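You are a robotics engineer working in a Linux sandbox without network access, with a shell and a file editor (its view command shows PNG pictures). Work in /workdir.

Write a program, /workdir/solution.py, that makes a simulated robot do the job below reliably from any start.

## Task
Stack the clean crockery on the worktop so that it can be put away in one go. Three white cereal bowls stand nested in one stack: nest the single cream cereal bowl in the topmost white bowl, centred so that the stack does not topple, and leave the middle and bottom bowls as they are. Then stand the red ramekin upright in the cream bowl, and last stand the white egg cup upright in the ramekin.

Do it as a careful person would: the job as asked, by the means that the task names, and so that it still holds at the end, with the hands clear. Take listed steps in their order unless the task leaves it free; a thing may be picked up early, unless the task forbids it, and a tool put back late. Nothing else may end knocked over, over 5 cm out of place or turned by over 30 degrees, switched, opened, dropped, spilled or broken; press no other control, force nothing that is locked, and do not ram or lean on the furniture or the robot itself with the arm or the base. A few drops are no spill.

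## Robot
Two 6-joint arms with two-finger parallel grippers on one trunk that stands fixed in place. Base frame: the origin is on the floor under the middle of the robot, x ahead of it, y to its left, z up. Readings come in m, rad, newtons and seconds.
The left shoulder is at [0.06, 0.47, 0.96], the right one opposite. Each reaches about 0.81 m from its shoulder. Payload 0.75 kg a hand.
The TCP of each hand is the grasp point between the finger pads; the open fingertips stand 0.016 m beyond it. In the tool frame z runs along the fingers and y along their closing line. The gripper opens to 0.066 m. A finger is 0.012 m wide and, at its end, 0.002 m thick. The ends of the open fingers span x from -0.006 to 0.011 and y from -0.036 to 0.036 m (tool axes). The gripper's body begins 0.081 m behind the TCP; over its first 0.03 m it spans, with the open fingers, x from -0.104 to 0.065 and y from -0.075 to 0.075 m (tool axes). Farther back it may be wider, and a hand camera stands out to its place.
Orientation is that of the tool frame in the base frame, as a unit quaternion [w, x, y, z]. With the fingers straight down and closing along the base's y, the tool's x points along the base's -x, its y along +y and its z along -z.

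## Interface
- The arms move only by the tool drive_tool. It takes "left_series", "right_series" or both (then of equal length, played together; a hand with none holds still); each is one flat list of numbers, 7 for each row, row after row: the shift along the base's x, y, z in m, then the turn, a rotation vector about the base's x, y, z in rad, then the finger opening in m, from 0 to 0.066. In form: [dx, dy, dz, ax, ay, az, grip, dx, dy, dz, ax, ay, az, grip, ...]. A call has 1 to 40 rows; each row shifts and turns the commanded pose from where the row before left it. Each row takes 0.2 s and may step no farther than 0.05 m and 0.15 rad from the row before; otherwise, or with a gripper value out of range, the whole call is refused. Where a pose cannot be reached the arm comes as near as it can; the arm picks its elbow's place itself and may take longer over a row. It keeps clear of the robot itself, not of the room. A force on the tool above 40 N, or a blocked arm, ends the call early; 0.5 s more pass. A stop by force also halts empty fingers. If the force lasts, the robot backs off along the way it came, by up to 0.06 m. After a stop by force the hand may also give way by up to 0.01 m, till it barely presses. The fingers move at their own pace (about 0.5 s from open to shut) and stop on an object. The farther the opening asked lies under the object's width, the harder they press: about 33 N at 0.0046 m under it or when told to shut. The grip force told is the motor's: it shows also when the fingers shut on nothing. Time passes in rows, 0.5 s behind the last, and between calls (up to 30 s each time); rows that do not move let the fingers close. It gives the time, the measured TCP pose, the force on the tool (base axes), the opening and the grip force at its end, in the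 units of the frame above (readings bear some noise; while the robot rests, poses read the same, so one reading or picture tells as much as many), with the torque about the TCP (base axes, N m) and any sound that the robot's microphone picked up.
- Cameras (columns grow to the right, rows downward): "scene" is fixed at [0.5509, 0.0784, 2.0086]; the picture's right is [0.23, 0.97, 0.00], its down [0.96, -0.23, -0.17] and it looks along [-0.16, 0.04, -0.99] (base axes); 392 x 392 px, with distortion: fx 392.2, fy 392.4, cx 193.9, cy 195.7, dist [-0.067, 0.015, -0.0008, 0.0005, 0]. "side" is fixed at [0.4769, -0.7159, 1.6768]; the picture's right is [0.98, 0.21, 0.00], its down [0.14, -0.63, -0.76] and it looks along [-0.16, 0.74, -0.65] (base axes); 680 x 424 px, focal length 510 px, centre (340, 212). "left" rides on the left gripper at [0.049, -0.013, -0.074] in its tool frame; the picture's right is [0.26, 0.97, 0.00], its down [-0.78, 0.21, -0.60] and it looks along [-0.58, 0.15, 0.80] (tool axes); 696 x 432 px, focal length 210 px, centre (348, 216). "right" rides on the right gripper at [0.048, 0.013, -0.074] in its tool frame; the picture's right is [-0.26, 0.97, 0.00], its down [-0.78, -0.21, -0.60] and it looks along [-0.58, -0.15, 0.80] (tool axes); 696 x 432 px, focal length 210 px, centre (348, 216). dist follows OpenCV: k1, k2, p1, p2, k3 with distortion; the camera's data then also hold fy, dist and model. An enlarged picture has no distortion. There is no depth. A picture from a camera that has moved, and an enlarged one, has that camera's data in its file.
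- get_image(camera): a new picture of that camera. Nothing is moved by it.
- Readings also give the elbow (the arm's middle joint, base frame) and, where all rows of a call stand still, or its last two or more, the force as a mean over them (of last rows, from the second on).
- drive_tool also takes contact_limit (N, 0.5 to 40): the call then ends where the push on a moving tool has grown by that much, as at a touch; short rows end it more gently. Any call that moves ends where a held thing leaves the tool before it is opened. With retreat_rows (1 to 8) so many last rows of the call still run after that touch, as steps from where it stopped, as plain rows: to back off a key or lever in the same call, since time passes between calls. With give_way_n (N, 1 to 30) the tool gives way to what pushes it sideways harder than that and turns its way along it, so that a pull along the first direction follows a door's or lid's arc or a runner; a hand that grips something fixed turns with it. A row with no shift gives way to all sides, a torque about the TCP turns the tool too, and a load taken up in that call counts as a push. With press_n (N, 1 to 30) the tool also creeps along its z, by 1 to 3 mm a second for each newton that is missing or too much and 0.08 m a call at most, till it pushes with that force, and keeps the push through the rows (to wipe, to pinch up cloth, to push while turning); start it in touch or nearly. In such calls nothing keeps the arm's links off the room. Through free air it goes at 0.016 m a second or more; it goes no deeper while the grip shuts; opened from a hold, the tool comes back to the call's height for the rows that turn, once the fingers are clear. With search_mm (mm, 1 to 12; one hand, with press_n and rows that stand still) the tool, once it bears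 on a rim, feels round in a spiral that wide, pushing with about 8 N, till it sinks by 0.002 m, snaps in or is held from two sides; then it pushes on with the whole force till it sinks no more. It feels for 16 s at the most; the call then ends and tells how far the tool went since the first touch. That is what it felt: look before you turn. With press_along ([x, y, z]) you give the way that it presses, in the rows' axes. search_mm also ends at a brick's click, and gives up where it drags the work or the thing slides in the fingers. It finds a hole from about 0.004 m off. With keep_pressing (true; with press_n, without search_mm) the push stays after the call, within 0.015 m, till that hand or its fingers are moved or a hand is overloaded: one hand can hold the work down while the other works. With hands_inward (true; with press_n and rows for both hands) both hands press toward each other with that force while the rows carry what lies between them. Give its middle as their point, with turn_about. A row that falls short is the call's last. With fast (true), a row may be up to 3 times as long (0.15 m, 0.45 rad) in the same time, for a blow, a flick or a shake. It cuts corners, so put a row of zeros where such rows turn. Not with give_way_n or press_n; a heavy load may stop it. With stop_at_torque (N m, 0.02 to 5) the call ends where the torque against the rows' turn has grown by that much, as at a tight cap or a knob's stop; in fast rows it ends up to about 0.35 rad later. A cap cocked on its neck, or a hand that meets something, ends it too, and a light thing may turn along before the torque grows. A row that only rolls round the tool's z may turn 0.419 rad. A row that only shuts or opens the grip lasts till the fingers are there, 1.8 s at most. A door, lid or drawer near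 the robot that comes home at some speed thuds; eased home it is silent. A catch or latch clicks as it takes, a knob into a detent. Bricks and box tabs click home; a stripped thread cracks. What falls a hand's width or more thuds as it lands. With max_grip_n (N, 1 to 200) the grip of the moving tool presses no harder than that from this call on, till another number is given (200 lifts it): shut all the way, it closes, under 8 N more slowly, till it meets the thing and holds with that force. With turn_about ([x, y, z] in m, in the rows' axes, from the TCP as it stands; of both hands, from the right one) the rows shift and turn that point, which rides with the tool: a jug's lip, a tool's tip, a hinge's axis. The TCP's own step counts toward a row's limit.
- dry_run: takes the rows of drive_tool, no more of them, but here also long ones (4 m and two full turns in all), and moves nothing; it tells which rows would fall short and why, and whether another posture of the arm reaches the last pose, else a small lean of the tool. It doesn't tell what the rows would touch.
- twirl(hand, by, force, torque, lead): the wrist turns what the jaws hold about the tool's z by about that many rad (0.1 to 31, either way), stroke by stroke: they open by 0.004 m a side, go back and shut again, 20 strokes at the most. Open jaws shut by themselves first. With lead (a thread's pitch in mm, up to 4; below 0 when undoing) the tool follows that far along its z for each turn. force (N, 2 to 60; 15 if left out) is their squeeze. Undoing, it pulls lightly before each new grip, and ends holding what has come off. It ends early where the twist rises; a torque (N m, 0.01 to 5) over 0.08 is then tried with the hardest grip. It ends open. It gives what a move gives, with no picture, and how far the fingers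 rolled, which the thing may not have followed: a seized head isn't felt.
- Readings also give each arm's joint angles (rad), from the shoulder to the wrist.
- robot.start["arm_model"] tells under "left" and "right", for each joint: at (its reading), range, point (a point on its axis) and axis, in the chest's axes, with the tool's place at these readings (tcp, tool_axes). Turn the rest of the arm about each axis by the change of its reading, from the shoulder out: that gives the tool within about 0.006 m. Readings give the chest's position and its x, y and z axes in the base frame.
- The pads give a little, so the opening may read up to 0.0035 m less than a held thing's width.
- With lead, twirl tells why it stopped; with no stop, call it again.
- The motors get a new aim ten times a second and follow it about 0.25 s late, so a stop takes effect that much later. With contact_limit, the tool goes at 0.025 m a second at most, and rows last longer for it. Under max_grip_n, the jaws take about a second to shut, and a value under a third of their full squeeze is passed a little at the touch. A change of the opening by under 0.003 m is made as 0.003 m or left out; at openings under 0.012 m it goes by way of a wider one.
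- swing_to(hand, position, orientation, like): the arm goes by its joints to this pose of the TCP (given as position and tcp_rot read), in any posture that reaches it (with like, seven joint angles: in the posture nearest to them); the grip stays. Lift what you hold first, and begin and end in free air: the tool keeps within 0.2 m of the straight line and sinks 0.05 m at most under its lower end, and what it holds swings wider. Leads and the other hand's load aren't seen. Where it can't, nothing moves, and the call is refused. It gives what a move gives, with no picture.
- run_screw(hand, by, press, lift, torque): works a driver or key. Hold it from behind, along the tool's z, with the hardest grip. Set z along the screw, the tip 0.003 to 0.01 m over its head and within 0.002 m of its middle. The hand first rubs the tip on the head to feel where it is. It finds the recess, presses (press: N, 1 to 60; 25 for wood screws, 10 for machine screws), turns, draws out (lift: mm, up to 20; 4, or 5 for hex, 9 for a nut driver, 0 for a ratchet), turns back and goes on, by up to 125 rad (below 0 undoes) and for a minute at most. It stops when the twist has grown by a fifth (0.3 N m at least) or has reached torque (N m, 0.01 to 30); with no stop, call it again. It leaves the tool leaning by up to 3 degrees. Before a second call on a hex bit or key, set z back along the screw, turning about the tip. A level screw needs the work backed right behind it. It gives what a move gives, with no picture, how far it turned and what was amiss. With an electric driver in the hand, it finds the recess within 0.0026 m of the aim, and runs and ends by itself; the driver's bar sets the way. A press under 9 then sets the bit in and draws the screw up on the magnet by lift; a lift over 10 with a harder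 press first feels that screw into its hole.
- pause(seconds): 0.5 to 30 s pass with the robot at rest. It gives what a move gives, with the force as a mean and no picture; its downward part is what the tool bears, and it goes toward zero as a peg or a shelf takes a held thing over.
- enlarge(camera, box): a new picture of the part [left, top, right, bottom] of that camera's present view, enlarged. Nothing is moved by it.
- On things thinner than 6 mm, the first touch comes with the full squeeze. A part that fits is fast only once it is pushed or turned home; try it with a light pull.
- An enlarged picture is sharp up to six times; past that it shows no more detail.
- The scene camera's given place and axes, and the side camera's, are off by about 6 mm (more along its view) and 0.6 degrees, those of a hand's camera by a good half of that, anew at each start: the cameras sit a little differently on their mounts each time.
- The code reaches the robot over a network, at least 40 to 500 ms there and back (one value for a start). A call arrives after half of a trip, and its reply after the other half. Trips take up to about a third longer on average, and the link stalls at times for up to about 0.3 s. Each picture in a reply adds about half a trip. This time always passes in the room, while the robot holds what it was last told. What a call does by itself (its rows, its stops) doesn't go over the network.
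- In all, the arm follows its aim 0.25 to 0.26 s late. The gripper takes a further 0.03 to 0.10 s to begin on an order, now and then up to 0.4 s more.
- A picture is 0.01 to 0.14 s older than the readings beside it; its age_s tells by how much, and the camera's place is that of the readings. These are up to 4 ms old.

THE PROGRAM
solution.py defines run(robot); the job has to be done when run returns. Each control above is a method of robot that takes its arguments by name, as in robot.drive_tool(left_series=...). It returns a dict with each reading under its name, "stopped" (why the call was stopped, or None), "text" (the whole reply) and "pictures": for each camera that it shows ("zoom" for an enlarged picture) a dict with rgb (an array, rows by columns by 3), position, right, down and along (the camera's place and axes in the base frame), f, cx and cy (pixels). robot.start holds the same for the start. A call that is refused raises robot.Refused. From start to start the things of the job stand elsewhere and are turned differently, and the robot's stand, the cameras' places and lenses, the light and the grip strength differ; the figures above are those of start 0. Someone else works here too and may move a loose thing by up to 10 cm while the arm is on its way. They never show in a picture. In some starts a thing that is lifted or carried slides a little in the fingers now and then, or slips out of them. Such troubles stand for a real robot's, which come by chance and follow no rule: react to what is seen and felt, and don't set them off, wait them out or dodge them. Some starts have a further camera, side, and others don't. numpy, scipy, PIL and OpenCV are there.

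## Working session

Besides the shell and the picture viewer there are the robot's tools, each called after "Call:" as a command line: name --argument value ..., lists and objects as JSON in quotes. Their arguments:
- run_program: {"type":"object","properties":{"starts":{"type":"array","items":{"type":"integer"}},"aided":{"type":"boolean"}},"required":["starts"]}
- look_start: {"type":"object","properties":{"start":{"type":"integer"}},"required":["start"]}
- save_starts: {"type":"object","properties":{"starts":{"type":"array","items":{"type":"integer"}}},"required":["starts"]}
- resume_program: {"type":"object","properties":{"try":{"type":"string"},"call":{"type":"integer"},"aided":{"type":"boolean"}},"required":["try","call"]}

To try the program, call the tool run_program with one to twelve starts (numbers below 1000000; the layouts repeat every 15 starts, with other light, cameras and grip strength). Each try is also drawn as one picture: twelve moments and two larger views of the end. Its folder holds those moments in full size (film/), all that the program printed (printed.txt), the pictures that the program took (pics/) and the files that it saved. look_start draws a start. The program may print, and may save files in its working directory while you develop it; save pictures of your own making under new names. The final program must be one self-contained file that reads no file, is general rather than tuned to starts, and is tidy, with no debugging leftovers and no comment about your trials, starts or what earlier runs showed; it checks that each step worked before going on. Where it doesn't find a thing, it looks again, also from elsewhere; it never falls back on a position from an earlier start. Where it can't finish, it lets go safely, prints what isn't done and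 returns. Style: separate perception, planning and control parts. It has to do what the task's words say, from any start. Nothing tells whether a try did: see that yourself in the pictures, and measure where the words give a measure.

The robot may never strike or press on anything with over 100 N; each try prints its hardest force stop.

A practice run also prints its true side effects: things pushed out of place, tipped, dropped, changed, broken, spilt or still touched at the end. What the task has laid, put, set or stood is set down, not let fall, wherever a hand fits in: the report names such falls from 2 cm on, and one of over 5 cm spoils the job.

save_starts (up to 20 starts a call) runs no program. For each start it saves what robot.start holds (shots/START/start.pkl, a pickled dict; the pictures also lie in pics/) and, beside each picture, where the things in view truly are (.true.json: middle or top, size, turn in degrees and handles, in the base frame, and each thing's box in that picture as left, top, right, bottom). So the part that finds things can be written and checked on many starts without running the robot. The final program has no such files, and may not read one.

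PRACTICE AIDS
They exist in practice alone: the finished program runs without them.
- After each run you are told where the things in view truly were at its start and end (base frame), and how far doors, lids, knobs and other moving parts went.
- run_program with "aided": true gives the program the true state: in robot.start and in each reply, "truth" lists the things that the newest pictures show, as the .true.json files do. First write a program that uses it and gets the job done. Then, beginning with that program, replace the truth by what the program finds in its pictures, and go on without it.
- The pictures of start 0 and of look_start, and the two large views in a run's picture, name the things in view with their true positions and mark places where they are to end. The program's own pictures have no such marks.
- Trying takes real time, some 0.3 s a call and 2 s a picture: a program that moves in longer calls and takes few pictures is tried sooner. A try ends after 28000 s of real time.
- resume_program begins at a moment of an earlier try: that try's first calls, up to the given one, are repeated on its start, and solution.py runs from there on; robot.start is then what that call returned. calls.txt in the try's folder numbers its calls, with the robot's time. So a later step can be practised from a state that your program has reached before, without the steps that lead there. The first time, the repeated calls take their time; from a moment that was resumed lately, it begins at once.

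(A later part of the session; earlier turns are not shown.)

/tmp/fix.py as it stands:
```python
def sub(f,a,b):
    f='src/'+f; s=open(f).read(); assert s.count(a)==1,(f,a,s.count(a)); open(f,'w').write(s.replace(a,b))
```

Call:
run_program --starts '[126,127,129,130,132,133,134,136,138,145]' --aided true

```text
start 126: the program ran to its end; ended at 461 s after 190 calls; force stops 1, the hardest at 40 N; side effects: none; picture: runs/024_start126/film.png
truly, at the start (base frame, m): cereal bowl middle [0.498, -0.007, 0.944], turned 139.0 degrees; cereal bowl top [0.44, -0.212, 0.967], turned -90.0 degrees; ramekin middle [0.379, -0.402, 0.933], turned 175.0 degrees; bowl top [0.498, -0.007, 0.918], turned 139.0 degrees; egg cup middle [0.487, -0.392, 0.941], turned -129.0 degrees; ramekin top [0.379, -0.402, 0.918], turned 175.0 degrees; cereal bowl middle [0.44, -0.212, 0.993], turned -90.0 degrees; cereal bowl middle [0.44, -0.212, 0.969], turned -90.0 degrees; cereal bowl middle [0.44, -0.212, 0.944], turned -90.0 degrees; right hotplate lid middle [0.617, 0.575, 0.904], turned to -0.0 degrees (shut 0.0, open 88.0)
truly, at the end (base frame, m): cereal bowl middle [0.439, -0.216, 1.018], turned 160.0 degrees; cereal bowl top [0.439, -0.215, 0.967], turned -90.0 degrees; ramekin middle [0.438, -0.216, 1.022], turned 141.0 degrees; bowl top [0.439, -0.216, 0.992], turned 160.0 degrees; egg cup middle [0.439, -0.216, 1.038], turned -110.0 degrees; ramekin top [0.438, -0.216, 1.007], turned 141.0 degrees; cereal bowl middle [0.439, -0.215, 0.993], turned -90.0 degrees; cereal bowl middle [0.44, -0.213, 0.969], turned -90.0 degrees; right hotplate lid middle [0.617, 0.575, 0.904], turned to -0.0 degrees (shut 0.0, open 88.0); cereal bowl middle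 [0.44, -0.213, 0.944], turned -90.0 degrees
truly, parts that move: right hotplate lid turns from 0 (shut) to 88 (open) degrees: -0 at the start, -0 to -0 on the way, -0 at the end; right unit top drawer slides from 0 (shut) to 420 (open) mm: 0 at the start, 0 to 0 on the way, 0 at the end; salt mill head turns from 0 (shut) to 360 (open) degrees: 0 at the start, 0 to 0 on the way, 0 at the end
t22 PICK cream bowl right cost 2.5 depth 18 skew -10
Setback: right arm: stopped in row 9 (right hand): the held thing left the tool; the commanded pose is now th
Setback: no hand can take the cream bowl where it is
Setback: left arm: stopped in row 6 (left hand): the force on the tool passed its limit at 40 N (the readings
t299 PICK cream bowl right cost 3.1 depth 18 skew -10
t312 slid [-1.   1.9  3.4] [-0.6  0.2 -0.6] depth 13.6
t365 PICK ramekin right cost 1.2 depth 26 skew 10
t421 PICK egg cup right cost 0.7 depth 22 skew 10
Done: all is stacked.
end t461 calls 191 pictures 74 cpu 149

start 127: the program ran to its end; ended at 238 s after 118 calls; force stops 0; side effects: none; picture: runs/024_start127/film.png
truly, at the start (base frame, m): cereal bowl middle [0.5, 0.261, 0.944], turned -108.0 degrees; cereal bowl top [0.39, 0.027, 0.967], turned -90.0 degrees; ramekin middle [0.333, -0.202, 0.933], turned 47.0 degrees; bowl top [0.5, 0.261, 0.918], turned -108.0 degrees; egg cup middle [0.512, -0.034, 0.941], turned 66.0 degrees; ramekin top [0.333, -0.202, 0.918], turned 47.0 degrees; right hotplate lid middle [0.567, 0.625, 0.904], turned to -0.0 degrees (shut 0.0, open 88.0)
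truly, at the end (base frame, m): cereal bowl middle [0.388, 0.028, 1.018], turned -148.0 degrees; cereal bowl top [0.39, 0.027, 0.967], turned -90.0 degrees; ramekin middle [0.388, 0.028, 1.022], turned 86.0 degrees; bowl top [0.388, 0.028, 0.992], turned -148.0 degrees; egg cup middle [0.389, 0.028, 1.038], turned 75.0 degrees; ramekin top [0.388, 0.028, 1.007], turned 86.0 degrees; right hotplate lid middle [0.567, 0.625, 0.904], turned to -0.0 degrees (shut 0.0, open 88.0)
truly, parts that move: right hotplate lid turns from 0 (shut) to 88 (open) degrees: -0 at the start, -0 to -0 on the way, -0 at the end; salt mill head turns from 0 (shut) to 360 (open) degrees: 0 at the start, 0 to 0 on the way, 0 at the end
t19 PICK cream bowl left cost 1.2 depth 18 skew 0
t92 PICK ramekin right cost 6.1 depth 18 skew 20
Setback: the ramekin is no longer before the fingers
t122 PICK ramekin right cost 6.0 depth 18 skew 20
t186 PICK egg cup right cost 5.7 depth 18 skew -45
Done: all is stacked.
end t238 calls 119 pictures 48 cpu 72

start 129: the program ran to its end; ended at 191 s after 100 calls; force stops 0; side effects: none; picture: runs/024_start129/film.png
truly, at the start (base frame, m): cereal bowl middle [0.412, 0.048, 0.944], turned 115.0 degrees; cereal bowl top [0.39, -0.26, 0.967], turned -90.0 degrees; ramekin middle [0.328, -0.416, 0.933], turned -83.0 degrees; bowl top [0.412, 0.048, 0.918], turned 115.0 degrees; egg cup middle [0.55, -0.329, 0.941], turned 154.0 degrees; ramekin top [0.328, -0.416, 0.918], turned -83.0 degrees; cereal bowl middle [0.39, -0.26, 0.993], turned -90.0 degrees; cereal bowl middle [0.39, -0.26, 0.969], turned -90.0 degrees; cereal bowl middle [0.39, -0.26, 0.944], turned -90.0 degrees; right hotplate lid middle [0.567, 0.525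, 0.904], turned to -0.0 degrees (shut 0.0, open 88.0)
truly, at the end (base frame, m): cereal bowl middle [0.389, -0.261, 1.018], turned 87.0 degrees; cereal bowl top [0.39, -0.26, 0.967], turned -90.0 degrees; ramekin middle [0.389, -0.261, 1.022], turned 160.0 degrees; bowl top [0.389, -0.261, 0.992], turned 87.0 degrees; egg cup middle [0.388, -0.259, 1.038], turned 174.0 degrees; ramekin top [0.389, -0.261, 1.007], turned 160.0 degrees; cereal bowl middle [0.39, -0.26, 0.993], turned -90.0 degrees; cereal bowl middle [0.39, -0.26, 0.969], turned -90.0 degrees; cereal bowl middle [0.39, -0.26, 0.944], turned -90.0 degrees; right hotplate lid middle [0.567, 0.525, 0.904], turned to -0.0 degrees (shut 0.0, open 88.0)
truly, parts that move: right hotplate lid turns from 0 (shut) to 88 (open) degrees: -0 at the start, -0 to -0 on the way, -0 at the end; right unit top drawer slides from 0 (shut) to 420 (open) mm: 0 at the start, 0 to 0 on the way, 0 at the end; salt mill head turns from 0 (shut) to 360 (open) degrees: 0 at the start, 0 to 0 on the way, 0 at the end
t23 PICK cream bowl right cost 1.7 depth 18 skew -10
t82 PICK ramekin right cost 1.5 depth 22 skew 0
t148 PICK egg cup right cost 1.3 depth 22 skew 5
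Done: all is stacked.
end t191 calls 101 pictures 43 cpu 38

start 130: the program ran to its end; ended at 259 s after 125 calls; force stops 0; side effects: none; picture: runs/024_start130/film.png
truly, at the start (base frame, m): cereal bowl middle [0.432, 0.129, 0.944], turned -49.0 degrees; cereal bowl top [0.394, -0.13, 0.967], turned -90.0 degrees; ramekin middle [0.383, -0.344, 0.933], turned 125.0 degrees; bowl top [0.432, 0.129, 0.918], turned -49.0 degrees; egg cup middle [0.557, -0.39, 0.941], turned -103.0 degrees; ramekin top [0.383, -0.344, 0.918], turned 125.0 degrees; cereal bowl middle [0.394, -0.13, 0.993], turned -90.0 degrees; cereal bowl middle [0.394, -0.13, 0.969], turned -90.0 degrees; cereal bowl middle [0.394, -0.13, 0.944], turned -90.0 degrees; right hotplate lid middle [0.617, 0.525, 0.904], turned to -0.0 degrees (shut 0.0, open 88.0)
truly, at the end (base frame, m): cereal bowl middle [0.394, -0.13, 1.018], turned -39.0 degrees; cereal bowl top [0.394, -0.13, 0.967], turned -90.0 degrees; ramekin middle [0.394, -0.13, 1.022], turned -176.0 degrees; bowl top [0.394, -0.13, 0.992], turned -39.0 degrees; egg cup middle [0.394, -0.127, 1.038], turned -63.0 degrees; ramekin top [0.394, -0.13, 1.007], turned -176.0 degrees; right hotplate lid middle [0.617, 0.525, 0.904], turned to -0.0 degrees (shut 0.0, open 88.0)
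truly, parts that move: right hotplate lid turns from 0 (shut) to 88 (open) degrees: -0 at the start, -0 to -0 on the way, -0 at the end; right unit top drawer slides from 0 (shut) to 420 (open) mm: 0 at the start, 0 to 0 on the way, 0 at the end; salt mill head turns from 0 (shut) to 360 (open) degrees: 0 at the start, 0 to 0 on the way, 0 at the end
t27 PICK cream bowl left cost 0.4 depth 21 skew -0 RELAY
t78 PICK cream bowl right cost 1.9 depth 18 skew 0
t144 PICK ramekin right cost 1.7 depth 26 skew -0
t209 PICK egg cup right cost 0.9 depth 21 skew -25
Done: all is stacked.
end t259 calls 126 pictures 54 cpu 49

start 132: the program ran to its end; ended at 196 s after 103 calls; force stops 0; side effects: none; picture: runs/024_start132/film.png
truly, at the start (base frame, m): cereal bowl middle [0.41, 0.232, 0.944], turned 54.0 degrees; cereal bowl top [0.39, -0.015, 0.967], turned -90.0 degrees; ramekin middle [0.326, -0.232, 0.933], turned 171.0 degrees; bowl top [0.41, 0.232, 0.918], turned 54.0 degrees; egg cup middle [0.549, -0.18, 0.941], turned 103.0 degrees; ramekin top [0.326, -0.232, 0.918], turned 171.0 degrees; right hotplate lid middle [0.567, 0.725, 0.904], turned to -0.0 degrees (shut 0.0, open 88.0)
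truly, at the end (base frame, m): cereal bowl middle [0.392, -0.015, 1.018], turned 2.0 degrees; cereal bowl top [0.39, -0.015, 0.967], turned -90.0 degrees; ramekin middle [0.392, -0.015, 1.022], turned -157.0 degrees; bowl top [0.392, -0.015, 0.992], turned 2.0 degrees; egg cup middle [0.393, -0.011, 1.038], turned 124.0 degrees; ramekin top [0.392, -0.015, 1.007], turned -157.0 degrees; right hotplate lid middle [0.567, 0.725, 0.904], turned to -0.0 degrees (shut 0.0, open 88.0)
truly, parts that move: right hotplate lid turns from 0 (shut) to 88 (open) degrees: -0 at the start, -0 to -0 on the way, -0 at the end; right unit top drawer slides from 0 (shut) to 420 (open) mm: 0 at the start, 0 to 0 on the way, 0 at the end; salt mill head turns from 0 (shut) to 360 (open) degrees: 0 at the start, 0 to 0 on the way, 0 at the end
t19 PICK cream bowl left cost 1.8 depth 18 skew -10
t88 PICK ramekin right cost 4.3 depth 26 skew 10
t148 PICK egg cup right cost 1.6 depth 20 skew -35
Done: all is stacked.
end t196 calls 104 pictures 43 cpu 48

start 133: the program ran to its end; ended at 261 s after 124 calls; force stops 0; side effects: none; picture: runs/024_start133/film.png
truly, at the start (base frame, m): cereal bowl middle [0.517, 0.062, 0.944], turned 131.0 degrees; cereal bowl top [0.39, -0.16, 0.967], turned -90.0 degrees; ramekin middle [0.358, -0.313, 0.933], turned 66.0 degrees; bowl top [0.517, 0.062, 0.918], turned 131.0 degrees; egg cup middle [0.537, -0.321, 0.941], turned 45.0 degrees; ramekin top [0.358, -0.313, 0.918], turned 66.0 degrees; cereal bowl middle [0.39, -0.16, 0.993], turned -90.0 degrees; cereal bowl middle [0.39, -0.16, 0.969], turned -90.0 degrees; cereal bowl middle [0.39, -0.16, 0.944], turned -90.0 degrees; right hotplate lid middle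 [0.567, 0.575, 0.904], turned to -0.0 degrees (shut 0.0, open 88.0)
truly, at the end (base frame, m): cereal bowl middle [0.389, -0.16, 1.018], turned 160.0 degrees; cereal bowl top [0.39, -0.16, 0.967], turned -90.0 degrees; ramekin middle [0.389, -0.16, 1.022], turned 34.0 degrees; bowl top [0.389, -0.16, 0.992], turned 160.0 degrees; egg cup middle [0.389, -0.16, 1.038], turned 85.0 degrees; ramekin top [0.389, -0.16, 1.007], turned 34.0 degrees; right hotplate lid middle [0.567, 0.575, 0.904], turned to -0.0 degrees (shut 0.0, open 88.0); cereal bowl middle [0.39, -0.16, 0.993], turned -90.0 degrees
truly, parts that move: right hotplate lid turns from 0 (shut) to 88 (open) degrees: -0 at the start, -0 to -0 on the way, -0 at the end; salt mill head turns from 0 (shut) to 360 (open) degrees: 0 at the start, 0 to 0 on the way, 0 at the end
t26 PICK cream bowl left cost 0.5 depth 21 skew -10 RELAY
t74 PICK cream bowl right cost 2.9 depth 18 skew -0
t142 PICK ramekin right cost 1.7 depth 22 skew -0
t206 PICK egg cup right cost 0.6 depth 22 skew 15
Done: all is stacked.
end t261 calls 125 pictures 53 cpu 48

start 134: the program ran to its end; ended at 327 s after 160 calls; force stops 0; side effects: none; picture: runs/024_start134/film.png
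truly, at the start (base frame, m): cereal bowl middle [0.512, 0.136, 0.944], turned 16.0 degrees; cereal bowl top [0.355, -0.13, 0.967], turned -90.0 degrees; ramekin middle [0.394, -0.265, 0.933], turned -94.0 degrees; bowl top [0.512, 0.136, 0.918], turned 16.0 degrees; egg cup middle [0.573, -0.26, 0.941], turned 152.0 degrees; ramekin top [0.394, -0.265, 0.918], turned -94.0 degrees; cereal bowl middle [0.355, -0.13, 0.993], turned -90.0 degrees; cereal bowl middle [0.355, -0.13, 0.969], turned -90.0 degrees; cereal bowl middle [0.355, -0.13, 0.944], turned -90.0 degrees; right hotplate lid middle [0.567, 0.525, 0.904], turned to -0.0 degrees (shut 0.0, open 88.0)
truly, at the end (base frame, m): cereal bowl middle [0.357, -0.129, 1.018], turned 25.0 degrees; cereal bowl top [0.355, -0.13, 0.967], turned -90.0 degrees; ramekin middle [0.357, -0.13, 1.022], turned -82.0 degrees; bowl top [0.357, -0.129, 0.992], turned 25.0 degrees; egg cup middle [0.356, -0.127, 1.038], turned 179.0 degrees; ramekin top [0.357, -0.13, 1.007], turned -82.0 degrees; right hotplate lid middle [0.567, 0.525, 0.904], turned to -0.0 degrees (shut 0.0, open 88.0); cereal bowl middle [0.355, -0.13, 0.993], turned -90.0 degrees
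truly, parts that move: right hotplate lid turns from 0 (shut) to 88 (open) degrees: -0 at the start, -0 to -0 on the way, -0 at the end; right unit top drawer slides from 0 (shut) to 420 (open) mm: 0 at the start, 0 to 0 on the way, 0 at the end; salt mill head turns from 0 (shut) to 360 (open) degrees: 0 at the start, 0 to 0 on the way, 0 at the end
t29 PICK cream bowl left cost 4.4 depth 18 skew -30
Setback: the cream bowl doesn't sit in the hand as it should
t110 PICK cream bowl left cost 4.4 depth 18 skew -30
Setback: the cream bowl is no longer before the fingers
t143 PICK cream bowl right cost 4.0 depth 18 skew -0
t156 slid [-0.   2.2  2. ] [-15.   -0.1  -0.1] depth 13.0
t164 slid [-0.2 -0.4 -2.1] [14.3 -0.2 -0.3] depth 15.1
t221 PICK ramekin right cost 3.4 depth 22 skew 0
t280 PICK egg cup right cost 1.2 depth 20 skew -35
Done: all is stacked.
end t327 calls 161 pictures 63 cpu 97

start 136: the program ran to its end; ended at 188 s after 101 calls; force stops 0; side effects: none; picture: runs/024_start136/film.png
truly, at the start (base frame, m): cereal bowl middle [0.456, 0.029, 0.944], turned -73.0 degrees; cereal bowl top [0.39, -0.164, 0.967], turned -90.0 degrees; ramekin middle [0.335, -0.385, 0.933], turned 156.0 degrees; bowl top [0.456, 0.029, 0.918], turned -73.0 degrees; egg cup middle [0.528, -0.273, 0.941], turned -173.0 degrees; ramekin top [0.335, -0.385, 0.918], turned 156.0 degrees; cereal bowl middle [0.39, -0.164, 0.993], turned -90.0 degrees; cereal bowl middle [0.39, -0.164, 0.969], turned -90.0 degrees; cereal bowl middle [0.39, -0.164, 0.944], turned -90.0 degrees; right hotplate lid middle [0.567, 0.525, 0.904], turned to -0.0 degrees (shut 0.0, open 88.0)
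truly, at the end (base frame, m): cereal bowl middle [0.391, -0.165, 1.018], turned -55.0 degrees; cereal bowl top [0.39, -0.164, 0.967], turned -90.0 degrees; ramekin middle [0.391, -0.165, 1.022], turned -164.0 degrees; bowl top [0.391, -0.165, 0.992], turned -55.0 degrees; egg cup middle [0.388, -0.165, 1.038], turned -163.0 degrees; ramekin top [0.391, -0.166, 1.007], turned -164.0 degrees; right hotplate lid middle [0.567, 0.525, 0.904], turned to -0.0 degrees (shut 0.0, open 88.0); cereal bowl middle [0.39, -0.164, 0.993], turned -90.0 degrees; cereal bowl middle [0.39, -0.164, 0.969], turned -90.0 degrees
truly, parts that move: right hotplate lid turns from 0 (shut) to 88 (open) degrees: -0 at the start, -0 to -0 on the way, -0 at the end; right unit top drawer slides from 0 (shut) to 420 (open) mm: 0 at the start, 0 to 0 on the way, 0 at the end; salt mill head turns from 0 (shut) to 360 (open) degrees: 0 at the start, 0 to 0 on the way, 0 at the end
t29 PICK cream bowl right cost 3.6 depth 18 skew 10
t91 PICK ramekin right cost 1.7 depth 22 skew -0
t146 PICK egg cup right cost 1.9 depth 19 skew -40
Done: all is stacked.
end t188 calls 102 pictures 43 cpu 39

start 138: the program ran to its end; ended at 271 s after 137 calls; force stops 0; side effects: none; picture: runs/024_start138/film.png
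truly, at the start (base frame, m): cereal bowl middle [0.62, 0.135, 0.944], turned -157.0 degrees; cereal bowl top [0.551, -0.13, 0.967], turned -90.0 degrees; ramekin middle [0.411, -0.314, 0.933], turned -179.0 degrees; bowl top [0.62, 0.135, 0.918], turned -157.0 degrees; egg cup middle [0.646, -0.313, 0.941], turned -80.0 degrees; ramekin top [0.411, -0.314, 0.918], turned -179.0 degrees; cereal bowl middle [0.551, -0.13, 0.993], turned -90.0 degrees; cereal bowl middle [0.551, -0.13, 0.969], turned -90.0 degrees; cereal bowl middle [0.551, -0.13, 0.944], turned -90.0 degrees; right hotplate lid middle [0.667, 0.525, 0.904], turned to -0.0 degrees (shut 0.0, open 88.0)
truly, at the end (base frame, m): cereal bowl middle [0.551, -0.13, 1.018], turned -175.0 degrees; cereal bowl top [0.551, -0.13, 0.967], turned -90.0 degrees; ramekin middle [0.55, -0.13, 1.022], turned -168.0 degrees; bowl top [0.551, -0.13, 0.992], turned -175.0 degrees; egg cup middle [0.551, -0.126, 1.038], turned -61.0 degrees; ramekin top [0.55, -0.13, 1.007], turned -168.0 degrees
truly, parts that move: right hotplate lid turns from 0 (shut) to 88 (open) degrees: -0 at the start, -0 to -0 on the way, -0 at the end; right unit top drawer slides from 0 (shut) to 420 (open) mm: 0 at the start, 0 to 0 on the way, 0 at the end; salt mill head turns from 0 (shut) to 360 (open) degrees: 0 at the start, 0 to 0 on the way, 0 at the end
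t30 PICK cream bowl left cost 1.3 depth 21 skew -20 RELAY
t76 PICK cream bowl right cost 2.4 depth 18 skew -10
t150 PICK ramekin right cost 7.9 depth 18 skew 20
t219 PICK egg cup right cost 2.3 depth 19 skew -40
Done: all is stacked.
end t271 calls 138 pictures 55 cpu 72

start 145: the program ran to its end; ended at 206 s after 97 calls; force stops 0; side effects: none; picture: runs/024_start145/film.png
truly, at the start (base frame, m): cereal bowl middle [0.432, 0.129, 0.944], turned -49.0 degrees; cereal bowl top [0.394, -0.13, 0.967], turned -90.0 degrees; ramekin middle [0.383, -0.344, 0.933], turned 125.0 degrees; bowl top [0.432, 0.129, 0.918], turned -49.0 degrees; egg cup middle [0.557, -0.39, 0.941], turned -102.0 degrees; ramekin top [0.383, -0.344, 0.918], turned 125.0 degrees; cereal bowl middle [0.394, -0.13, 0.993], turned -90.0 degrees; cereal bowl middle [0.394, -0.13, 0.969], turned -90.0 degrees; cereal bowl middle [0.394, -0.13, 0.944], turned -90.0 degrees; right hotplate lid middle [0.617, 0.525, 0.904], turned to -0.0 degrees (shut 0.0, open 88.0)
truly, at the end (base frame, m): cereal bowl middle [0.395, -0.13, 1.018], turned -129.0 degrees; cereal bowl top [0.394, -0.13, 0.967], turned -90.0 degrees; ramekin middle [0.395, -0.131, 1.022], turned 163.0 degrees; bowl top [0.395, -0.13, 0.992], turned -129.0 degrees; egg cup middle [0.397, -0.127, 1.038], turned -62.0 degrees; ramekin top [0.395, -0.131, 1.007], turned 163.0 degrees; right hotplate lid middle [0.617, 0.525, 0.904], turned to -0.0 degrees (shut 0.0, open 88.0)
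truly, parts that move: right hotplate lid turns from 0 (shut) to 88 (open) degrees: -0 at the start, -0 to -0 on the way, -0 at the end; right unit top drawer slides from 0 (shut) to 420 (open) mm: 0 at the start, 0 to 0 on the way, 0 at the end; salt mill head turns from 0 (shut) to 360 (open) degrees: 0 at the start, 0 to 0 on the way, 0 at the end
t28 PICK cream bowl left cost 6.1 depth 18 skew -30
t95 PICK ramekin right cost 1.2 depth 26 skew -0
t154 PICK egg cup right cost 0.9 depth 21 skew -25
Done: all is stacked.
end t206 calls 98 pictures 42 cpu 44
```

```bash
cd /workdir; ls; ls runs | tail -15; ls /tmp/fix.py; cat mk.sh; wc -l src/*.py
```

```text
dev
mk.sh
pics
runs
shots
solution.py
src
start0
tools_list.py
023_start122
023_start124
023_start125
023_start128
023_start131
024_start126
024_start127
024_start129
024_start130
024_start132
024_start133
024_start134
024_start136
024_start138
024_start145
/tmp/fix.py
#!/bin/sh
cd /workdir
if [ "$1" = final ]; then cat src/*.py > solution.py; else cat src/*.py dev/suffix.py $1 > solution.py; fi
python3 -c "import solution"
   93 src/a_head.py
  207 src/b_models.py
  384 src/c_vision.py
  315 src/d_survey.py
  369 src/e_plan.py
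  188 src/f_arm.py
  261 src/g_job.py
 1817 total
```

```bash
cd /workdir; cat src/g_job.py
```

```text
# ---------------------------------------------------------------- control: the job

class Lost(Setback):
    """A thing can't be found."""
    weight = 4


class Job:
    PATIENCE = 16
    CROSSING_LEVEL = 1.13
    LOOKOUTS = [(0.55, -0.3), (0.55, 0.0), (0.55, 0.25), (0.35, 0.2), (0.35, -0.1), (0.35, -0.4),
                (0.68, -0.35), (0.68, -0.1)]

    def __init__(self, robot):
        self.robot, self.world = robot, World()
        self.regrasped, self.brought = [], set()
        self.arms = [Arm(robot, side) for side in ("left", "right")]

    def do(self):
        """Adds one thing after another to the pile. After a setback it clears the hands and looks afresh."""
        spent = sum(self.attempt(arm.calibrate) for arm in self.arms)
        while self.world.pile != ORDER and spent < self.PATIENCE:
            spent += self.attempt(self.advance) or 1
        clear = any(self.attempt(self.clear_hands) == 0 for _ in range(3))
        undone = [f"the {name} is not on the pile" for name in ORDER[len(self.world.pile):]]
        undone += [] if clear else ["the hands are not clear"]
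        print("Not done: " + "; ".join(undone) + "." if undone else "Done: all is stacked.")

    def attempt(self, step):
        """Runs a step. Returns the weight of its setback, or 0."""
        try:
            step()
        except (Setback, self.robot.Refused) as setback:
            print("Setback:", setback)
            return getattr(setback, "weight", 1)
        return 0

    def advance(self):
        world, name = self.world, ORDER[len(self.world.pile)]
        self.clear_hands()
        self.take_stock(name)
        if not world.is_seated(name):
            if world.things[name].tilt > TOPPLED:
                plan = plan_righting(self.arms, name, world.things, world.spots)
            else:
                plan = plan_step(self.arms, name, world.things, world.seat(), world.spots)
            if plan.arm is None:
                raise Lost(f"no hand can take the {name} where it is")
            arm = plan.arm
            self.rest([other for other in self.arms if other is not arm])
            self.pick(self.approach(plan, name), name)
            if on_worktop(plan.seat):
                return self.set_aside(arm, [plan.seat])
            self.carry_low(arm)
            self.set_on_pile(arm)
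            self.check_placing(arm, name)
        world.pile.append(name)

    def rest(self, arms, bearing=0.3):
        for arm in arms:
            goal = arm.as_true(arm.kinematics.rest_pose(bearing))
            if np.linalg.norm(goal.p - arm.pose.p) > 0.02:
                arm.travel(goal, self.world.things, self.CROSSING_LEVEL)

    def clear_hands(self):
        """Stands what a hand still holds on the worktop, and takes both arms out of the way."""
        for arm in self.arms:
            if arm.has_hold():
                self.world.measure_grip(arm, arm.look(), LOOSE)
                self.set_aside(arm, self.world.spots + self.world.spot_under(arm.held, arm.pose @ arm.grip))
            elif arm.way_out is not None:
                arm.let_go()
        self.rest(self.arms)

    # ------------------------------------------------------------ looking

    def fixed_view(self, camera):
        return View(self.robot.get_image(camera=camera)["pictures"][camera])

    def hand_view(self, arm, pose):
        """A picture from a hand brought to a pose, with the camera's place corrected by the pile if that shows."""
        self.rest([other for other in self.arms if other is not arm])
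        arm.opening = OPEN
        arm.travel(pose, self.world.things, self.CROSSING_LEVEL)
        view = arm.look()
        located = STACK in self.world.things and self.world.locate(arm, view, self.world.pile[-2:], 0.04)
        view.pose = arm.pose @ arm.mount
        return view, located

    def take_stock(self, name):
        """Looks where the loose things and the pile are."""
        world, overview = self.world, self.fixed_view("scene")
        world.forget(name)
        missing = world.survey(overview, [n for n in ORDER if n not in world.pile or n not in world.things])
        if STACK not in missing:
            world.track_pile(overview)
        if name in missing:
            self.search(name, missing)
        world.spots = free_spots(overview, name, world.things, world.area) + world.spot_under(name, world.things[name])

    def search(self, name, missing):
        """Looks again for a thing: with the arms farther out of the way, in the pile, and with the hands' cameras,
        first where it was last."""
        world, last = self.world, self.world.last_pose(name)
        self.rest(self.arms, 0.9)
        for camera in sorted({"scene", "side"} & set(self.robot.start["pictures"])):
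            missing = world.survey(self.fixed_view(camera), missing)
            if name not in missing:
                return
        if name in self.brought and self.look_into_pile(name):
            return
        for place in ([last.p[:2]] if last else []) + self.LOOKOUTS:
            focus = np.r_[place, WORKTOP]
            look = plan_look(self.arms, focus, 0.38, SLANTS)
            if look:
                missing = world.survey(self.hand_view(*look)[0], missing, focus)
            if name not in missing:
                return
        raise Lost(f"the {name} can't be found")

    def look_into_pile(self, name):
        world = self.world
        for look in filter(None, (plan_look(self.arms, world.seat().p, 0.26, [slant]) for slant in (0.55, -0.55))):
            world.things[name] = world.seat()
            view, located = self.hand_view(*look)
            if located and world.measure(look[0], view, name, 0.02) and world.is_on_pile(name):
                return True
            del world.things[name]
        return False

    # ------------------------------------------------------------ taking

    def approach(self, plan, name):
        """Brings the hand over a thing, and settles on the grasp once the hand's camera has seen it."""
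        arm, things = plan.arm, self.world.things
        for _ in range(3):
            arm.opening = plan.grasp.opening
            arm.travel(plan.grasp.at(things[name], HOVER), things, self.CROSSING_LEVEL)
            if not self.world.locate(arm, arm.look(), [name], 0.045):
                self.world.refuted.append((name, things[name].p))
                raise Setback(f"the {name} is not where it was")
            opening, plan = plan.grasp.opening, plan_transfer([arm], name, things, plan.seat)
            if plan.arm is None:
                raise Setback(f"the {arm.side} hand can't take the {name}")
            error = change_between(plan.grasp.at(things[name], HOVER), arm.pose, np.zeros(3))
            if np.linalg.norm(error[:3]) < 0.03 and np.linalg.norm(error[3:]) < 0.4 and plan.grasp.opening == opening:
                break
        return plan

    def pick(self, plan, name):
        """Closes in on a thing step by step, with a look after each, grips it and lifts it clear."""
        arm, grasp, things = plan.arm, plan.grasp, self.world.things
        arm.grasp, arm.way_out, arm.opening = grasp, grasp.tool.R.T @ grasp.way, grasp.opening
        arm.tried[name].append(grasp.at(things[name]))
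        for distance, pace, tolerance in ((NEAR, arm.CAREFUL, 0.003), (0.0, arm.SLOW, 0.0025)):
            for _ in range(4):
                arm.move(grasp.at(things[name], distance), pace, 0.7 * tolerance)
                if not self.world.locate(arm, arm.look(), [name], 0.015):
                    raise Setback(f"the {name} is no longer before the fingers")
                miss = np.linalg.norm(grasp.at(things[name], distance).p - arm.pose.p)
                if miss < tolerance:
                    break
            if miss > 2.5 * tolerance:
                raise Setback(f"the fingers don't get to the {name}")
        arm.held, arm.grip = name, arm.pose.inverse() @ things[name]
        arm.set_fingers(0.0)
        self.check_hold(arm, LOOSE)
        arm.move(arm.pose.shifted(NEAR * (things[name].axis if things[name].tilt < TOPPLED else UP)), arm.SLOW, 0.01)
        arm.grip = grasp.loaded(arm.grip.inverse()).inverse()
        self.check_hold(arm, LOOSE)

    def check_hold(self, arm, play=FIRM):
        """Measures how the held thing sits. Returns the picture."""
        if not arm.has_hold():
            raise Setback(f"the {arm.held} is not in the hand")
        view = arm.look()
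        if not self.world.measure_grip(arm, view, play):
            raise Setback(f"the {arm.held} doesn't sit in the hand as it should")
        return view

    # ------------------------------------------------------------ carrying and setting down

    def placing(self, arm, seats):
        place = plan_placing(arm, seats, self.world.others(arm.held))
        if place is None:
            raise Setback(f"the {arm.held} can't be set down as it is held")
        return place

    def carry_low(self, arm):
        """Takes the held thing away from the worktop's edges. One that has slid far down is to be taken anew."""
        world, name = self.world, arm.held
        if world.is_on_pile(name):
            return
        spot = plan_low_carry(arm, self.placing(arm, [world.seat()]), world.others(name), world.area)
        if spot is not None:
            arm.travel(spot @ arm.grip.inverse(), world.things)
            self.check_hold(arm)
        safe_depth = min(0.016, grip_depth(name, arm.grasp.tool) - 0.005)
        if grip_depth(name, arm.grip.inverse()) < safe_depth and self.regrasped.count(name) < 2:
            self.regrasped.append(name)
            raise Setback(f"the {name} has slid down the fingers")

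    def set_on_pile(self, arm):
        """Carries the held thing over the pile and sets it in."""
        world = self.world
        self.brought.add(arm.held)
        arm.travel(self.placing(arm, [world.seat()]).shifted(HOVER * UP) @ arm.grip.inverse(), world.things)
        if not world.locate(arm, self.check_hold(arm), world.pile[-2:], 0.04):
            raise Setback("the pile is not where it was")
        place = self.placing(arm, [world.seat()])
        self.lower(arm, place)
        world.things[arm.held] = (arm.pose @ arm.grip).shifted(world.seat().p - place.p)
        arm.let_go()

    def lower(self, arm, place):
        """Lowers the held thing to its place in ever smaller steps, with a look at it and the pile after each.
        It goes on down only as far as it is centred, and ends there or where the pile bears it."""
        world, blocks = self.world, 0
        for _ in range(14):
            offset = (arm.pose @ arm.grip).p - place.p
            height, centred = offset[2], np.linalg.norm(offset[:2]) < 0.0025 + 0.12 * max(offset[2], 0)
            if (centred and height < 0.003) or blocks > (0 if height < 0.01 else 1):
                break
            lower = max(0.5 * height - 0.002 if centred else 0.85 * height, 0)
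            try:
                arm.move(place.shifted(lower * UP) @ arm.grip.inverse(), arm.SLOW, np.inf)
            except Blocked:
                blocks += 1
            if not world.locate(arm, self.check_hold(arm), world.pile[-2:], 0.012) and lower > 0.03:
                raise Setback("the pile is not where it was")
        if np.linalg.norm((arm.pose @ arm.grip).p - place.p) > 0.012:
            raise Setback(f"the {arm.held} doesn't go down into the pile")

    def set_aside(self, arm, spots):
        """Stands the held thing on the worktop."""
        name, place = arm.held, self.placing(arm, spots)
        arm.travel(place.shifted(0.03 * UP) @ arm.grip.inverse(), self.world.things)
        for height, tolerance in ((0.012, 0.003), (-0.004, np.inf)):
            self.world.measure_grip(arm, arm.look(), FIRM)
            with contextlib.suppress(Blocked):
                arm.move(place.shifted(height * UP) @ arm.grip.inverse(), arm.SLOW, tolerance)
        self.world.things[name] = place
        arm.let_go()
        if not self.world.locate(arm, arm.look(), [name], 0.02):
            arm.set_fingers(OPEN)
            raise Setback(f"the {name} doesn't stand where it was put")

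    def check_placing(self, arm, name):
        """Looks, from two heights, whether the thing stands in the pile as it should."""
        world = self.world
        for lift in (0.0, HOVER - NEAR):
            if lift:
                arm.move(arm.pose.shifted(lift * UP), arm.CAREFUL, 0.01)
            view = arm.look()
            seen = world.locate(arm, view, world.pile[-2:], 0.012) and world.measure(arm, view, name, 0.012)
        if not (seen and world.is_seated(name)):
            raise Setback(f"the {name} doesn't stand in the pile as it should")


def run(robot):
    Job(robot).do()
```

```bash
cd /workdir; ls runs/024_start126 | head -80 | tr '\n' ' '; echo; cat runs/024_start126/printed.txt; wc runs/024_start126/dev.txt; cut -c1-220 runs/024_start126/dev.txt | head -70
```

```text
calls.txt cases.pkl dev.txt f002_loc.jpg f003_loc.jpg f004_loc.jpg f005_meas.jpg f006_meas.jpg f007_meas.jpg f011_loc.jpg f011_meas.jpg f012_loc.jpg f012_meas.jpg f013_loc.jpg f017_loc.jpg f017_meas.jpg f018_loc.jpg f018_meas.jpg f019_loc.jpg f020_loc.jpg f021_loc.jpg f025_loc.jpg f025_meas.jpg f026_loc.jpg f026_meas.jpg f027_loc.jpg f028_loc.jpg f029_loc.jpg f030_loc.jpg f031_loc.jpg f032_loc.jpg f033_loc.jpg f034_loc.jpg f035_loc.jpg f036_meas.jpg f037_meas.jpg f038_meas.jpg f039_loc.jpg f039_meas.jpg f040_loc.jpg f040_meas.jpg f041_loc.jpg f041_meas.jpg f042_loc.jpg f042_meas.jpg f043_loc.jpg f043_meas.jpg f044_loc.jpg f044_meas.jpg f045_loc.jpg f045_meas.jpg f046_loc.jpg f046_meas.jpg f048_loc.jpg f049_loc.jpg f050_loc.jpg f051_meas.jpg f052_meas.jpg f053_meas.jpg f054_loc.jpg f054_meas.jpg f055_loc.jpg f055_meas.jpg f056_loc.jpg f056_meas.jpg f057_loc.jpg f057_meas.jpg f058_loc.jpg f058_meas.jpg f059_loc.jpg f059_meas.jpg f060_loc.jpg f060_meas.jpg f062_loc.jpg f063_loc.jpg f064_loc.jpg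 f065_meas.jpg f066_meas.jpg f067_meas.jpg f068_loc.jpg 
t22 PICK cream bowl right cost 2.5 depth 18 skew -10
Setback: right arm: stopped in row 9 (right hand): the held thing left the tool; the commanded pose is now th
Setback: no hand can take the cream bowl where it is
Setback: left arm: stopped in row 6 (left hand): the force on the tool passed its limit at 40 N (the readings
t299 PICK cream bowl right cost 3.1 depth 18 skew -10
t312 slid [-1.   1.9  3.4] [-0.6  0.2 -0.6] depth 13.6
t365 PICK ramekin right cost 1.2 depth 26 skew 10
t421 PICK egg cup right cost 0.7 depth 22 skew 10
Done: all is stacked.
end t461 calls 191 pictures 74 cpu 149
  234  5853 28759 runs/024_start126/dev.txt
   #1 t4 l rows 7 want [-13.7  70.1  11.5] miss [ 1.  -0.6 -0.3]  [ 287.5  539.5 1169.1] gap 65.9 f 0 F [12.  3. 12.]  
   #2 t7 r rows 11 want [   4.4 -230.8  -46.6] miss [ 0.2 -2.4  0.3]  [ 286.7 -542.5 1169.7] gap 65.9 f 0 F [10. -2. 12.]  
P1 survey missing [] {'white': [439.0, -217.0, 0], 'cream': [496.0, -11.0, 0], 'ramek': [378.0, -409.0, 0], 'egg c': [486.0, -401.0, 0]} ['TRUE [498.  -7. 944.] tilt 0', 'TRUE [ 379. -402.  933.] tilt 0', 'TRUE [ 487. -3
   #4 t20 r rows 29 want [ 151.3  471.8 -112. ] miss [-8.4  2.   5. ]  [ 429.6  -68.7 1062.7] gap 34.0 f 0 F [13. 17. 10.]  
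   #5 t22 r rows 4 want [ 8.4 -2.  -5. ] miss [-1.2  2.  -4.5]  [ 436.8  -68.7 1053.2] gap 34.0 f 0 F [-6. -6.  1.]  
P2 locate True cream 0.99/146 fits 1 offset [-0.1 -3.9 -3.9] change [-0.1 -3.9 -3.9] twist [-2.3  0.5 -0.3] 
>> t22 PICK cream bowl right cost 2.5 depth 18 skew -10
   #7 t24 r rows 6 want [  0.7   2.7 -36.7] miss [ 0.9  0.3 -5.4]  [ 439.   -66.4 1011.2] gap 34.0 f 0 F [18. 23.  8.]  
   #8 t25 r rows 3 want [-0.9 -0.3  5.4] miss [ 0.6 -0.6 -0.7]  [ 438.7  -67.3 1015.9] gap 34.0 f 0 F [ 6.  5. -3.]  
P3 locate True cream 0.98/164 fits 1 offset [-0.3 -3.2 -3.7] change [-0.3  0.7  0.2] twist [-2.3  0.7 -0.3] 
   #10 t28 r rows 10 want [  5.4   8.3 -38.2] miss [-1.5  0.6  8. ]  [443.4 -59.1 985.7] gap 34.0 f 0 F [3. 5. 7.]  
   #11 t29 r rows 4 want [ 1.5 -0.6 -8. ] miss [0.1 0.2 1. ]  [445.  -59.5 978.7] gap 34.0 f 0 F [4. 3. 7.]  
P4 locate True cream 0.96/190 fits 1 offset [-0.5 -2.9 -3. ] change [-0.2  0.3  0.8] twist [-2.3  0.8 -0.3] 
   #13 t31 r rows 3 d [0. 0. 0.] [0. 0. 0.] g0 -> [445.4 -59.  978.6] gap 3.2 f 28 F [-14. -15.   0.]  
P5 grip True cream 0.95/140 fits 1 centre [495.3 -11.4 943.7] tilt 0.1 slid [-0.1  1.7 -0.1] [-0.1 -0.1 -0.2] depth 16.1 TRUE [497.  -8. 944.] tilt 0
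   #15 t34 r rows 10 want [-0.  -0.1 40. ] miss [-1.6  0.3 -8. ]  [ 444.4  -59.5 1010.5] gap 2.9 f 28 F [-19. -22. -14.]  
P6 grip True cream 0.96/140 fits 1 centre [492.  -13.5 970.2] tilt 4.7 slid [-0.2  0.4 -0.3] [ 1.   0.  -0.1] depth 16.2 TRUE [495. -10. 970.] tilt 5
   #17 t36 r rows 3 want [-3.9 -4.   7.9] miss [-0.   1.1 -7.9]  [ 440.9  -63.2 1010.5] gap 2.9 f 28 F [20. 23.  3.]  
P7 grip True cream 0.96/144 fits 1 centre [490.4 -15.6 974.5] tilt 1.4 slid [ 0.   0.1 -0.2] [-0.1 -0.1 -0.1] depth 16.4 TRUE [493. -12. 974.] tilt 1
   #19 t39 r rows 17 d [ -61.5 -196.7  111.4] [  0.2  -0.7 -10.5] g0 -> [ 420.3 -133.  1129.9] gap 0.0 f 22 F [ 9.  9. 11.] stopped in row 9 (right hand): the held thing left the tool; the commanded pose is now the measu
>> Setback: right arm: stopped in row 9 (right hand): the held thing left the tool; the commanded pose is now the measured one
   #20 t40 r rows 3 d [0. 0. 0.] [0. 0. 0.] g14 -> [ 419.9 -132.6 1129.6] gap 14.1 f 0 F [2. 3. 3.]  
   #21 t43 r rows 10 want [-9.1 -9.  37.9] miss [0.9 0.3 8.7]  [ 411.7 -141.3 1176.2] gap 14.1 f 0 F [-14. -16. -17.]  
   #22 t49 r rows 25 want [-125.2 -398.8   -6.8] miss [ 1.3 -2.3  6.7]  [ 287.8 -542.4 1176.1] gap 14.1 f 0 F [11. -2. 12.]  
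P8 survey missing ['cream bowl'] {'ramek': [378.0, -409.0, 0], 'egg c': [486.0, -401.0, 0]} ['TRUE [435. -82. 957.] tilt 32', 'TRUE [ 379. -402.  933.] tilt 0', 'TRUE [ 487. -392.  941.] tilt 0']
   #24 t54 l rows 9 want [-80.1 116.2   0.3] miss [ 0.8  0.6 -4.5]  [ 208.2  656.3 1164.9] gap 65.9 f 0 F [ -6.  -9. -11.]  
   #25 t56 r rows 9 want [ -80.4 -113.3   -6.7] miss [0.2 0.  0.9]  [ 207.6 -655.7 1170.3] gap 14.1 f 0 F [ 8. -5. 10.]  
P9 survey missing ['cream bowl'] {} ['TRUE [435. -82. 957.] tilt 32']
P10 survey missing ['cream bowl'] {} ['TRUE [435. -82. 957.] tilt 32']
   #28 t60 l rows 9 want [  78.3 -116.2    4.5] miss [-0.   0.8  0.5]  [ 286.5  540.9 1169.9] gap 65.9 f 0 F [-12.  -2. -11.]  
   #29 t64 r rows 16 want [240.2 317.9 -43.1] miss [-4.1 -3.4 10.3]  [ 443.7 -341.2 1137.5] gap 65.9 f 0 F [10. -2.  8.]  
   #30 t66 r rows 6 want [  4.1   3.4 -10.3] miss [ 1.3  0.1 -7.1]  [ 449.1 -337.7 1120.1] gap 65.9 f 0 F [-8. -1. -1.]  
P11 locate True white 0.92/122 fits 1 offset [-5.  -0.6 -6.7] change [-4.5  2.3 -3.7] twist [-2.6  1.6 -0.2] 
P11 measure True cream 0.54/129 fits 4 centre [ 443.5 -227.1 1000.3] tilt 2.9 off seat [  2.6 -10.  -17.1] TRUE [435. -82. 957.] tilt 32
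   #32 t72 r rows 22 want [-59.   74.9  43.8] miss [-0.2  0.8 -0.6]  [ 390.8 -261.9 1163.5] gap 65.9 f 0 F [14.  7. 11.]  
P12 locate True white 0.96/109 fits 3 offset [ 4.3 -0.9 -4.5] change [ 9.3 -0.3  2.1] twist [-2.5  1.8 -0.3] 
P12 measure False cream 0.46/118 fits 4 centre [ 439.2 -216.8 1017.4] tilt 0.0 off seat [0. 0. 0.] TRUE [435. -82. 957.] tilt 32
   #34 t76 r rows 12 want [-104.5 -278.1    6.2] miss [ 4.1 -0.9 -1.6]  [ 290.6 -541.  1167.8] gap 65.9 f 0 F [ -4.   2. -11.]  
   #35 t80 l rows 16 want [ 104.3 -419.3  -11.3] miss [-3.3  7.2 17.7]  [ 387.5  128.8 1176.3] gap 65.9 f 0 F [1. 1. 6.]  
   #36 t82 l rows 7 want [  3.3  -7.2 -17.7] miss [  3.5  -4.7 -13.9]  [ 394.3  116.9 1144.7] gap 65.9 f 0 F [-3.  5.  0.]  
   #37 t84 l rows 7 want [-3.5  4.7 13.9] miss [ 1.8 -1.8 -6.2]  [ 392.6  119.8 1152.4] gap 65.9 f 0 F [ 2. -2. -7.]  
P13 locate True white 0.76/26 fits 5 offset [ 0.6 -0.2 -0.9] change [ 0.6 -0.2 -0.9] twist [0.2 3.4 0.3] 
P13 survey missing [] {'cream': [746.0, 11.0, 0]} ['TRUE [435. -82. 957.] tilt 32']
>> Setback: no hand can take the cream bowl where it is
   #39 t105 l rows 16 want [-106.4  420.1   17. ] miss [-1.  -2.3  0.9]  [ 285.5  537.8 1170.3] gap 65.9 f 0 F [ -8.  -3. -14.]  
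P14 survey missing ['cream bowl'] {'ramek': [378.0, -409.0, 0], 'egg c': [486.0, -401.0, 0]} ['TRUE [435. -82. 957.] tilt 32', 'TRUE [ 379. -402.  933.] tilt 0', 'TRUE [ 487. -392.  941.] tilt 0']
   #41 t110 l rows 9 want [-78.1 117.9  -0.9] miss [-0.8 -1.5 -0.5]  [ 206.6  654.2 1168.9] gap 65.9 f 0 F [ -5.  -9. -12.]  
   #42 t113 r rows 9 want [ -83.2 -114.7    1.6] miss [-1.2  0.6  1. ]  [ 206.2 -655.1 1170.4] gap 65.9 f 0 F [ -5.   8. -11.]  
P15 survey missing ['cream bowl'] {} ['TRUE [435. -82. 957.] tilt 32']
P16 survey missing ['cream bowl'] {} ['TRUE [435. -82. 957.] tilt 32']
   #45 t117 l rows 9 want [  79.9 -114.1    0.5] miss [ 0.3  1.2 -0.2]  [ 286.8  541.3 1169.2] gap 65.9 f 0 F [-10.  -2. -12.]  
   #46 t124 r rows 32 want [128.6 512.8 -41.6] miss [-2.6 -2.3  5.2]  [ 332.2 -144.6 1134. ] gap 65.9 f 0 F [ 6. 14.  8.]  
P17 locate True white 0.95/124 fits 1 offset [ 2.6 -1.4 -2.4] change [-1.6 -0.5  2.1] twist [-2.9  1.  -0.4] 
P17 measure True cream 0.58/125 fits 4 centre [ 431.8 -208.4 1006.6] tilt 5.1 off seat [-10.4   8.6 -10.7] TRUE [435. -82. 957.] tilt 32
   #48 t130 r rows 23 want [  50.3 -116.6   25.9] miss [ 1.5  0.6 -5. ]  [ 384.8 -261.3 1154.9] gap 65.9 f 0 F [13. 10. 12.]  
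P18 locate True white 0.97/119 fits 1 offset [ 3.9 -1.7 -3.5] change [ 1.3 -0.3 -1.1] twist [-2.5  1.7 -0.3] 
P18 measure True cream 0.63/112 fits 4 centre [ 436.4 -218.9  997.2] tilt 1.2 off seat [ -3.3  -2.7 -20.3] TRUE [435. -82. 957.] tilt 32
   #50 t134 r rows 12 want [ -98.3 -278.4   15. ] miss [ 3.5 -1.2 -1. ]  [ 290.  -541.3 1168.4] gap 65.9 f 0 F [-5.  4. -7.]  
   #51 t139 l rows 23 want [ 310.7 -372.9  -48.5] miss [0.8 4.9 8.5]  [ 598.3  173.3 1129.2] gap 65.9 f 0 F [19. -6.  8.]  
   #52 t140 l rows 4 want [-0.8 -4.9 -8.5] miss [ 0.5 -1.   0.4]  [ 598.   167.4 1121.1] gap 65.9 f 0 F [ 4. -1.  8.]  
P19 locate False white 0.55/110 fits 5 offset [ 0.6 -0.2 -0.9] change [0. 0. 0.] twist [0.2 3.4 0.3] 
P19 survey missing ['cream bowl'] {} ['TRUE [435. -82. 957.] tilt 32']
   #54 t155 l rows 23 want [-311.6  373.3   48.4] miss [ 4.  -0.9 -3.7]  [ 290.5  539.2 1165.7] gap 65.9 f 0 F [13.  1. 10.]  
   #55 t158 r rows 10 want [ 99.6 171.5  -1.2] miss [-3.9 -2.  -0. ]  [ 385.7 -371.8 1167.2] gap 65.9 f 0 F [ 1. -2.  8.]  
P20 locate True white 0.94/124 fits 1 offset [ 3.6 -2.2 -2.5] change [-0.4 -0.5  1. ] twist [-2.   1.4 -0.3] 
P20 survey missing ['cream bowl'] {} ['TRUE [435. -82. 957.] tilt 32']
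   #57 t169 r rows 10 want [ -99.2 -168.6    2.7] miss [2.9 0.8 0.3]  [ 289.4 -539.3 1169.7] gap 65.9 f 0 F [ -8.   5. -14.]  
   #58 t173 l rows 16 want [ 137.4 -420.5   -6.2] miss [-1.2  4.2 -4.9]  [ 426.7  122.9 1154.6] gap 65.9 f 0 F [-15.  14. -12.]  
P21 locate False white 0.54/66 fits 5 offset [ 0.6 -0.2 -0.9] change [0. 0. 0.] twist [0.2 3.4 0.3] 
P21 survey missing [] {'cream': [759.0, 208.0, 0]} ['TRUE [435. -82. 957.] tilt 32']
```

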